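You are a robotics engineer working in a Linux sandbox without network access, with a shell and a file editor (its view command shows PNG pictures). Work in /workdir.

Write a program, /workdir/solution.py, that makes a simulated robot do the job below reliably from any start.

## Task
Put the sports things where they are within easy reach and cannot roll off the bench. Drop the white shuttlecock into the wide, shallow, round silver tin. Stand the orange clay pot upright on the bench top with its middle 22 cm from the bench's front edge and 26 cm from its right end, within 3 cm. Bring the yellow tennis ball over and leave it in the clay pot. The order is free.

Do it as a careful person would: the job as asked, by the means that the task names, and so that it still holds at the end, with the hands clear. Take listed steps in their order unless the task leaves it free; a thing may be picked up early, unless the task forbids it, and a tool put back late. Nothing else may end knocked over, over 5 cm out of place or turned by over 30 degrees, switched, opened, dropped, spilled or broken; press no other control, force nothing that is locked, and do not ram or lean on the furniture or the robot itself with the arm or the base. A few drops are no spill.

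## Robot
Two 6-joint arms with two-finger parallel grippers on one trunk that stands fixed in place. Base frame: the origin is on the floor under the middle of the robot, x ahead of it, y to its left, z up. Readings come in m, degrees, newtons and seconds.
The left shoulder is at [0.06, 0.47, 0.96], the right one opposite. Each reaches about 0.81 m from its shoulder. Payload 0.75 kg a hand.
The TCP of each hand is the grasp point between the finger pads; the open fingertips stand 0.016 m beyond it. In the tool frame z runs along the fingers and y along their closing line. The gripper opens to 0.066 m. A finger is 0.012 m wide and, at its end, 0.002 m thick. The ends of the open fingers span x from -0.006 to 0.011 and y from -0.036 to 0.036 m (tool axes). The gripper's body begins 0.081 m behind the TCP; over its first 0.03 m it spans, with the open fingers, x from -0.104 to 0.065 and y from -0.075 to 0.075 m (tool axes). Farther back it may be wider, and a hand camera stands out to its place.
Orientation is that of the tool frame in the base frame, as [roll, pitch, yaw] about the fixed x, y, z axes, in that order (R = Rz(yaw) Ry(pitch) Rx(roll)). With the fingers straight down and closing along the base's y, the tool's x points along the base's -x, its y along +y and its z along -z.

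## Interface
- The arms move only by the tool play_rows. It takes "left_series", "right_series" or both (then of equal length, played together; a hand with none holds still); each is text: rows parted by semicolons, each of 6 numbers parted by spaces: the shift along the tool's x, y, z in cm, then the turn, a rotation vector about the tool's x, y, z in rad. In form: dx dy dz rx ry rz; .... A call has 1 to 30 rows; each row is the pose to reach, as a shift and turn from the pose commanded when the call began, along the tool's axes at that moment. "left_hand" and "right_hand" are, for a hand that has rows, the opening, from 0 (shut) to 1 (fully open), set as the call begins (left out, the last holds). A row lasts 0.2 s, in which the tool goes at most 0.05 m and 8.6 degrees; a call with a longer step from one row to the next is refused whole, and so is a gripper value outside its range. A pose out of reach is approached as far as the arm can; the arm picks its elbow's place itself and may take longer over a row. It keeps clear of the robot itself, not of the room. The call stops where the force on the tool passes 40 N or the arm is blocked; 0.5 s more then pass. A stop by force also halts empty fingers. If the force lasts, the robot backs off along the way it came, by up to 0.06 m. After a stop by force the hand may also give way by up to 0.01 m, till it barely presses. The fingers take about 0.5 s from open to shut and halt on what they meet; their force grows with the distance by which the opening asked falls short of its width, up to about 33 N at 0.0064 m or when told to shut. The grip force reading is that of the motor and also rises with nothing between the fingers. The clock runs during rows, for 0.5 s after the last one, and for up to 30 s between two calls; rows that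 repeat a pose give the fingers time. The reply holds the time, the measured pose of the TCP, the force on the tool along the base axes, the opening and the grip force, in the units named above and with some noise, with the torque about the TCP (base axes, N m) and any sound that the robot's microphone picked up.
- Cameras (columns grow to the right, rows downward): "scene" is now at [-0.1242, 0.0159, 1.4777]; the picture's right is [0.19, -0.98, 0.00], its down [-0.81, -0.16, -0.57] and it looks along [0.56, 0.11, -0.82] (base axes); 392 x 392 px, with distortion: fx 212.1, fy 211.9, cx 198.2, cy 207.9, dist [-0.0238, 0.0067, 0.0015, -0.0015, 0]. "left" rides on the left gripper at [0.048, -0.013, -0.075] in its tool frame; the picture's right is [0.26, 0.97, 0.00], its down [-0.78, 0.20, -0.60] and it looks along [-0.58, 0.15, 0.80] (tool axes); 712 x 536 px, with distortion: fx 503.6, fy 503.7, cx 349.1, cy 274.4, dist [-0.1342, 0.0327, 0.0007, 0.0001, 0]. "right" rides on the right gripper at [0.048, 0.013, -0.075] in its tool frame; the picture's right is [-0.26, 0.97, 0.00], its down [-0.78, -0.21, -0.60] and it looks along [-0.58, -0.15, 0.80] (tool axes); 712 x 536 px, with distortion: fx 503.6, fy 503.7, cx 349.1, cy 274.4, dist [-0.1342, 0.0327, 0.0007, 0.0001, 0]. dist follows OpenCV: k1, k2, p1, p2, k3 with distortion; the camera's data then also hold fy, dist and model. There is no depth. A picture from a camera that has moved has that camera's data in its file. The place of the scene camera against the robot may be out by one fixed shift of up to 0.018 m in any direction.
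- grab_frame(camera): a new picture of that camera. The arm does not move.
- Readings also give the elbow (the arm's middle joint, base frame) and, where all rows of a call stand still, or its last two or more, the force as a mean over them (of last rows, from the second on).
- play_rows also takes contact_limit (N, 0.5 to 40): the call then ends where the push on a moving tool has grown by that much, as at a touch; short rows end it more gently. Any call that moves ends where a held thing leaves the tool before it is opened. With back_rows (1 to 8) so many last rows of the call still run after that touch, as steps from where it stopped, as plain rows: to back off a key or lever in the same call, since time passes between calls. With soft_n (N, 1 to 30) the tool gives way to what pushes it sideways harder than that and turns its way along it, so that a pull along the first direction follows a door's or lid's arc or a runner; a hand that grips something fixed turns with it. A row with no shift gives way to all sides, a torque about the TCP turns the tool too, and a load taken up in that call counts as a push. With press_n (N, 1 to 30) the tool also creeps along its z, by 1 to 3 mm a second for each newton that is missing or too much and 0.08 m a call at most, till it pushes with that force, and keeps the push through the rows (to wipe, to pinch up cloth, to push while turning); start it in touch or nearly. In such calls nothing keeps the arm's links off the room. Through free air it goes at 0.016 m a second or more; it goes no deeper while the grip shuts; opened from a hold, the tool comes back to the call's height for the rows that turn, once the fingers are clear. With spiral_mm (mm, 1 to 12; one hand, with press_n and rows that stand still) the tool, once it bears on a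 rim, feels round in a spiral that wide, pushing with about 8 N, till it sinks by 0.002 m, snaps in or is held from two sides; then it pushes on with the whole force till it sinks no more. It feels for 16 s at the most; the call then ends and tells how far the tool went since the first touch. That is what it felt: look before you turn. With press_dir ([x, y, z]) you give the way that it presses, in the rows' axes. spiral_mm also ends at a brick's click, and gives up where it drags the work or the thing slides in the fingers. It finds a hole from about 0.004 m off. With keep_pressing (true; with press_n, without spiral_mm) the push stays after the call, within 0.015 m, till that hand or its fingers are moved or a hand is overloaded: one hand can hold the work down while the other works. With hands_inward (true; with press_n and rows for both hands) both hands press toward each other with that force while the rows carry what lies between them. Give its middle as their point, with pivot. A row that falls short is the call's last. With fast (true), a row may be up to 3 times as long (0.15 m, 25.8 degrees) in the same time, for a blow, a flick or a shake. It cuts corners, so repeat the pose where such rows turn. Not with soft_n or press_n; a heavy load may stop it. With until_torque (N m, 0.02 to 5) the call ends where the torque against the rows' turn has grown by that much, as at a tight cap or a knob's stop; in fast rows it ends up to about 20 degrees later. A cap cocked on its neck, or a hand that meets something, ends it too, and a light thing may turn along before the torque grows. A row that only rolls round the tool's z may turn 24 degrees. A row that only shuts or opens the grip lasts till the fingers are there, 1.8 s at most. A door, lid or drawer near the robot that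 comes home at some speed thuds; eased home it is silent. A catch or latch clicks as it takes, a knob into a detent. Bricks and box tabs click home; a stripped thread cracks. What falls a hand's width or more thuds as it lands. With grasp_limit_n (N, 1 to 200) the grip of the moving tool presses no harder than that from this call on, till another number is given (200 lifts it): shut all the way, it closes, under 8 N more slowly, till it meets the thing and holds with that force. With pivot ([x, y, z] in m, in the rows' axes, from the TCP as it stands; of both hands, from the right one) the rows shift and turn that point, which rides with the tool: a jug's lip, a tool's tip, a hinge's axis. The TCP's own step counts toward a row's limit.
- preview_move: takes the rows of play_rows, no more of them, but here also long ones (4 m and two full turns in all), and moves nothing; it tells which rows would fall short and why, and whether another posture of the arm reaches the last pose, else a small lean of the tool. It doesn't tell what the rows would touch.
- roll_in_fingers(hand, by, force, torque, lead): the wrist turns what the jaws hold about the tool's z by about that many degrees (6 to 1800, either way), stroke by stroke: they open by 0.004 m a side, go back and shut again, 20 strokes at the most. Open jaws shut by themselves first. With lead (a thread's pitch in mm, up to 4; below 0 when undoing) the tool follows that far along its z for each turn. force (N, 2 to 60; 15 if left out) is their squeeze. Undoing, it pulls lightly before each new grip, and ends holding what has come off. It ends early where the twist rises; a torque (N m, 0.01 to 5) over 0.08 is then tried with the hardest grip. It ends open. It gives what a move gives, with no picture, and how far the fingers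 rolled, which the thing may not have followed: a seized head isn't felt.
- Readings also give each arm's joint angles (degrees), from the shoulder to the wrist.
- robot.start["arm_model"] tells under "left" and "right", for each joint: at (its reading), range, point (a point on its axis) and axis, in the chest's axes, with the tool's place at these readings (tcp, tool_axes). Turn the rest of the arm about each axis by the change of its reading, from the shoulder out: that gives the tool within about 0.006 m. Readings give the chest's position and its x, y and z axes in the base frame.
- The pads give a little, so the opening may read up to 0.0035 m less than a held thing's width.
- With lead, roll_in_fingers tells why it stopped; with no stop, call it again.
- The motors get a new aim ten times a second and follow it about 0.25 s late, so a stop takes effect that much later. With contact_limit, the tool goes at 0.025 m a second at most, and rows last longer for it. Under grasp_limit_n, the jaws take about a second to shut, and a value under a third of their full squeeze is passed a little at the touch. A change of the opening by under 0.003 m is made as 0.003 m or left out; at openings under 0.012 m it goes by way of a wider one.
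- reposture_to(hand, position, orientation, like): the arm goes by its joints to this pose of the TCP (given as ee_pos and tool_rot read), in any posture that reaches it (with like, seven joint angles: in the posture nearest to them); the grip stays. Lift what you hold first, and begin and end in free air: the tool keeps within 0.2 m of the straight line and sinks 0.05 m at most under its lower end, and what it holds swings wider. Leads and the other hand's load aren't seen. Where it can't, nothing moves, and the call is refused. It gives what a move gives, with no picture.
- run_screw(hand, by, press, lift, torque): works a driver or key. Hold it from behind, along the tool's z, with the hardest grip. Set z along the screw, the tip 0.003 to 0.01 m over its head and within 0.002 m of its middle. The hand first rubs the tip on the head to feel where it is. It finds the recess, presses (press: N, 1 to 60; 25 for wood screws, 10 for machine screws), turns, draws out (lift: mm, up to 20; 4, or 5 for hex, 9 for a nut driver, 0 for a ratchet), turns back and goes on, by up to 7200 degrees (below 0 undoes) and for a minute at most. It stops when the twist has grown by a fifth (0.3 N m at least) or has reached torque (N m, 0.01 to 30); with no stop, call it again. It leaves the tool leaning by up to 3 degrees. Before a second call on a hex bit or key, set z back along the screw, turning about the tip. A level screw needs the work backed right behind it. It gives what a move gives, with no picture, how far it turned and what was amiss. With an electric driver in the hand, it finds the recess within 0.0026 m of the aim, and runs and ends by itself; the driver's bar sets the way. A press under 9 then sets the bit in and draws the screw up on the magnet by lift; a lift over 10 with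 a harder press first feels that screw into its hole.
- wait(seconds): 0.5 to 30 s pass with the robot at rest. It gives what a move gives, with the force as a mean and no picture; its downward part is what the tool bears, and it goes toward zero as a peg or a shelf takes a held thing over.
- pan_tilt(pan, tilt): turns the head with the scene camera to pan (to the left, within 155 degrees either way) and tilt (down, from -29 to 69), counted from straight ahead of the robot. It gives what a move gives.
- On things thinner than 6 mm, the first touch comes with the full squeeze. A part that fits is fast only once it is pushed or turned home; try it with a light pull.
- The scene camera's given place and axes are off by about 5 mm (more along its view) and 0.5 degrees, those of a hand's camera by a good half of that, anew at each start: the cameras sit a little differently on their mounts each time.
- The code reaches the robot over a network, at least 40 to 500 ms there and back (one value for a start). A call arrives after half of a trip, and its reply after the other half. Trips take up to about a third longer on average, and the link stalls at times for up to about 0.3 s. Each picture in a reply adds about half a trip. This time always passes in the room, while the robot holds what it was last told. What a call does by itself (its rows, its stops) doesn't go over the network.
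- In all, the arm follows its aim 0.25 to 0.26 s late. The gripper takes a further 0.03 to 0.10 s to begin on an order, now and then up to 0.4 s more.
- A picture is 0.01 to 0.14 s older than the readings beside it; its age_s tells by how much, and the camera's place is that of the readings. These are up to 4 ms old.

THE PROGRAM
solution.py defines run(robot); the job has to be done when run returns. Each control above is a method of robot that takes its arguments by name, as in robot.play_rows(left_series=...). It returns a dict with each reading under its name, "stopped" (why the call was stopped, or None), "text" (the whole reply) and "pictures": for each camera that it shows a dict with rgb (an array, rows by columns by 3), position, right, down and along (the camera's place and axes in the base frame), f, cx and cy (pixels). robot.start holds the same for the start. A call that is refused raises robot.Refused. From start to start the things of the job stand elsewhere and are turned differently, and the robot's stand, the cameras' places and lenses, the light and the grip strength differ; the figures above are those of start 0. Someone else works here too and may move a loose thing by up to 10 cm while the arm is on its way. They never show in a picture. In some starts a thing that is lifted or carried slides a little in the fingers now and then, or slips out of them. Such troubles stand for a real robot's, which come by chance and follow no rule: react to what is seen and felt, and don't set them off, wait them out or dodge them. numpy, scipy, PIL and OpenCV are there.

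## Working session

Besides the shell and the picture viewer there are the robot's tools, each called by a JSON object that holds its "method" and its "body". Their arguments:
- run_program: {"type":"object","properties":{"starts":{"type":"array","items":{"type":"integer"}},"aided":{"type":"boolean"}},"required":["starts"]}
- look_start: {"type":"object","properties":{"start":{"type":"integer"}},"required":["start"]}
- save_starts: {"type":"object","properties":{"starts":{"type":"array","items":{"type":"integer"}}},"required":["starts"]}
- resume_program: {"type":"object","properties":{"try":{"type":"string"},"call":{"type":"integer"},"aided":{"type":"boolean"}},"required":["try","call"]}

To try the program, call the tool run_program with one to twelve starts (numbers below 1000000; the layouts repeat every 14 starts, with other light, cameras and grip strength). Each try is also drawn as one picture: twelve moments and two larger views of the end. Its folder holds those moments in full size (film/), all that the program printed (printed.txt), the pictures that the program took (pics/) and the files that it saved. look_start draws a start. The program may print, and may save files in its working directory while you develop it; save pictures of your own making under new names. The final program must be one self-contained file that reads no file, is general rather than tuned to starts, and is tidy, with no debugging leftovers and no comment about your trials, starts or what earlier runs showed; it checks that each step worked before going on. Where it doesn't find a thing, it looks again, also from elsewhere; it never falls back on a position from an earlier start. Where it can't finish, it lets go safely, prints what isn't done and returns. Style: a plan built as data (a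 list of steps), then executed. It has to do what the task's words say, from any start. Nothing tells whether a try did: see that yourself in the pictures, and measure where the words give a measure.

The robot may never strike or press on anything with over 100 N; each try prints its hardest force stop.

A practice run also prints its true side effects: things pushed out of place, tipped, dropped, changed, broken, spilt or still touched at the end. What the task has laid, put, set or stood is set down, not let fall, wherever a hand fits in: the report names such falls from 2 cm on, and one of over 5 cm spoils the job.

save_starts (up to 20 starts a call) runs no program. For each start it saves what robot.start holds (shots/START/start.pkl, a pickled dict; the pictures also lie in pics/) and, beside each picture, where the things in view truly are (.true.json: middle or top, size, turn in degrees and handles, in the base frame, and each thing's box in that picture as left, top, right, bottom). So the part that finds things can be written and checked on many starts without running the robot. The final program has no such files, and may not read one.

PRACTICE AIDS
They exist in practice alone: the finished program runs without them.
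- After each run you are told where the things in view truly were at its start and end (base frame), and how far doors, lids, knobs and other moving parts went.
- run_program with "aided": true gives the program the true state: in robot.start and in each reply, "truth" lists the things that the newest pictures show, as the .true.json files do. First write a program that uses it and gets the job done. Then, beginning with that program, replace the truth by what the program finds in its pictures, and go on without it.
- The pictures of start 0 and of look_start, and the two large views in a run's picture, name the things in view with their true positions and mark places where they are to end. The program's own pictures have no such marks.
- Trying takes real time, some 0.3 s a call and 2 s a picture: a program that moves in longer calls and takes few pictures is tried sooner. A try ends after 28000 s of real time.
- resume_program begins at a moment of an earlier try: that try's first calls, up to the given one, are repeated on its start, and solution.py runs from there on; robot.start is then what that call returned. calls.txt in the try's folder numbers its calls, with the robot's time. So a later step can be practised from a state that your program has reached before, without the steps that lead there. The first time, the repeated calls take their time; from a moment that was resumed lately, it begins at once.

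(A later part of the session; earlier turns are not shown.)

View /workdir/runs/039_start8016/film.png

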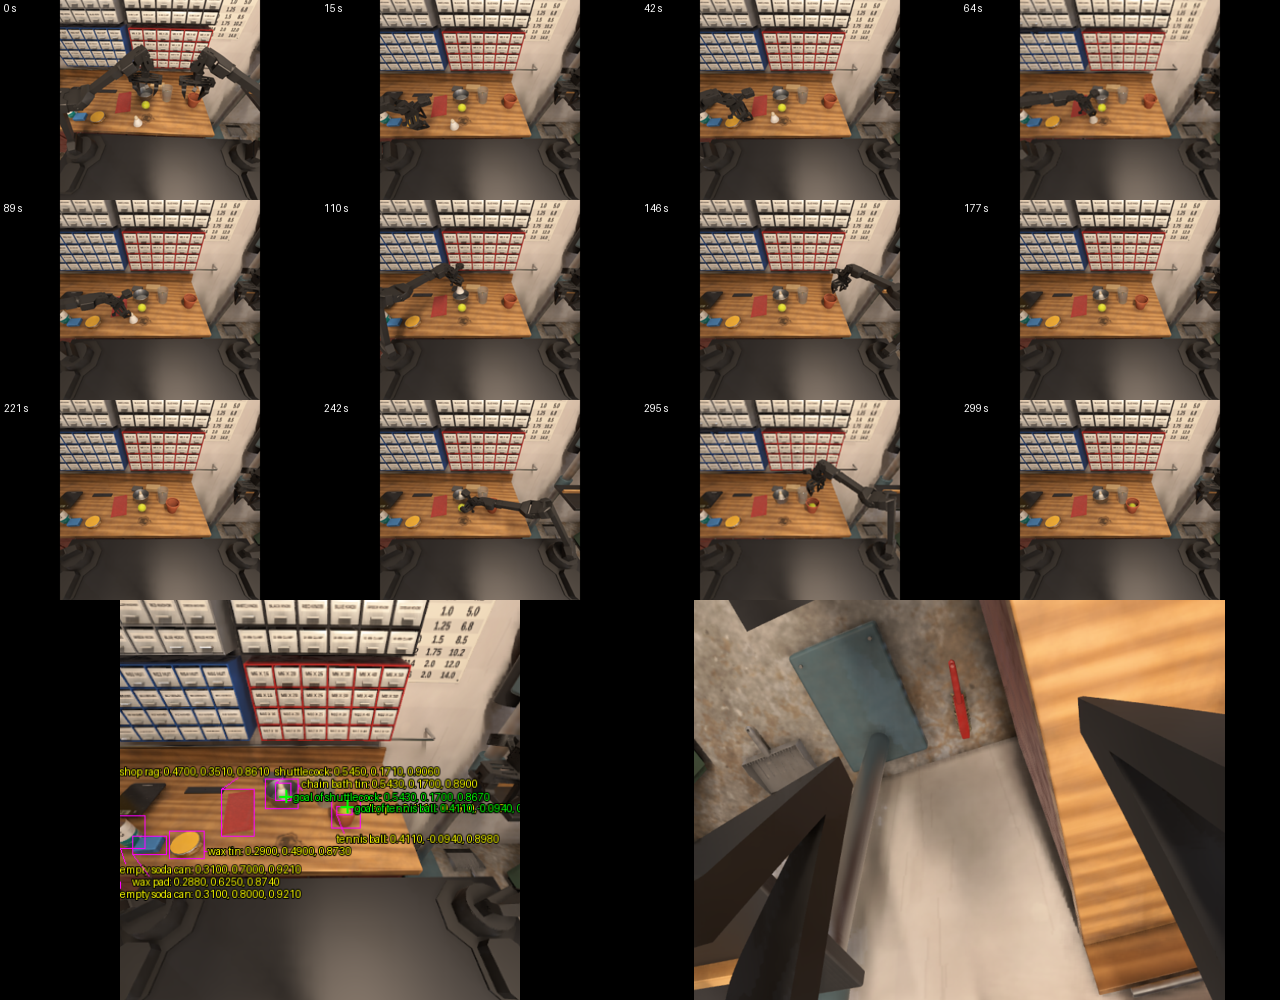

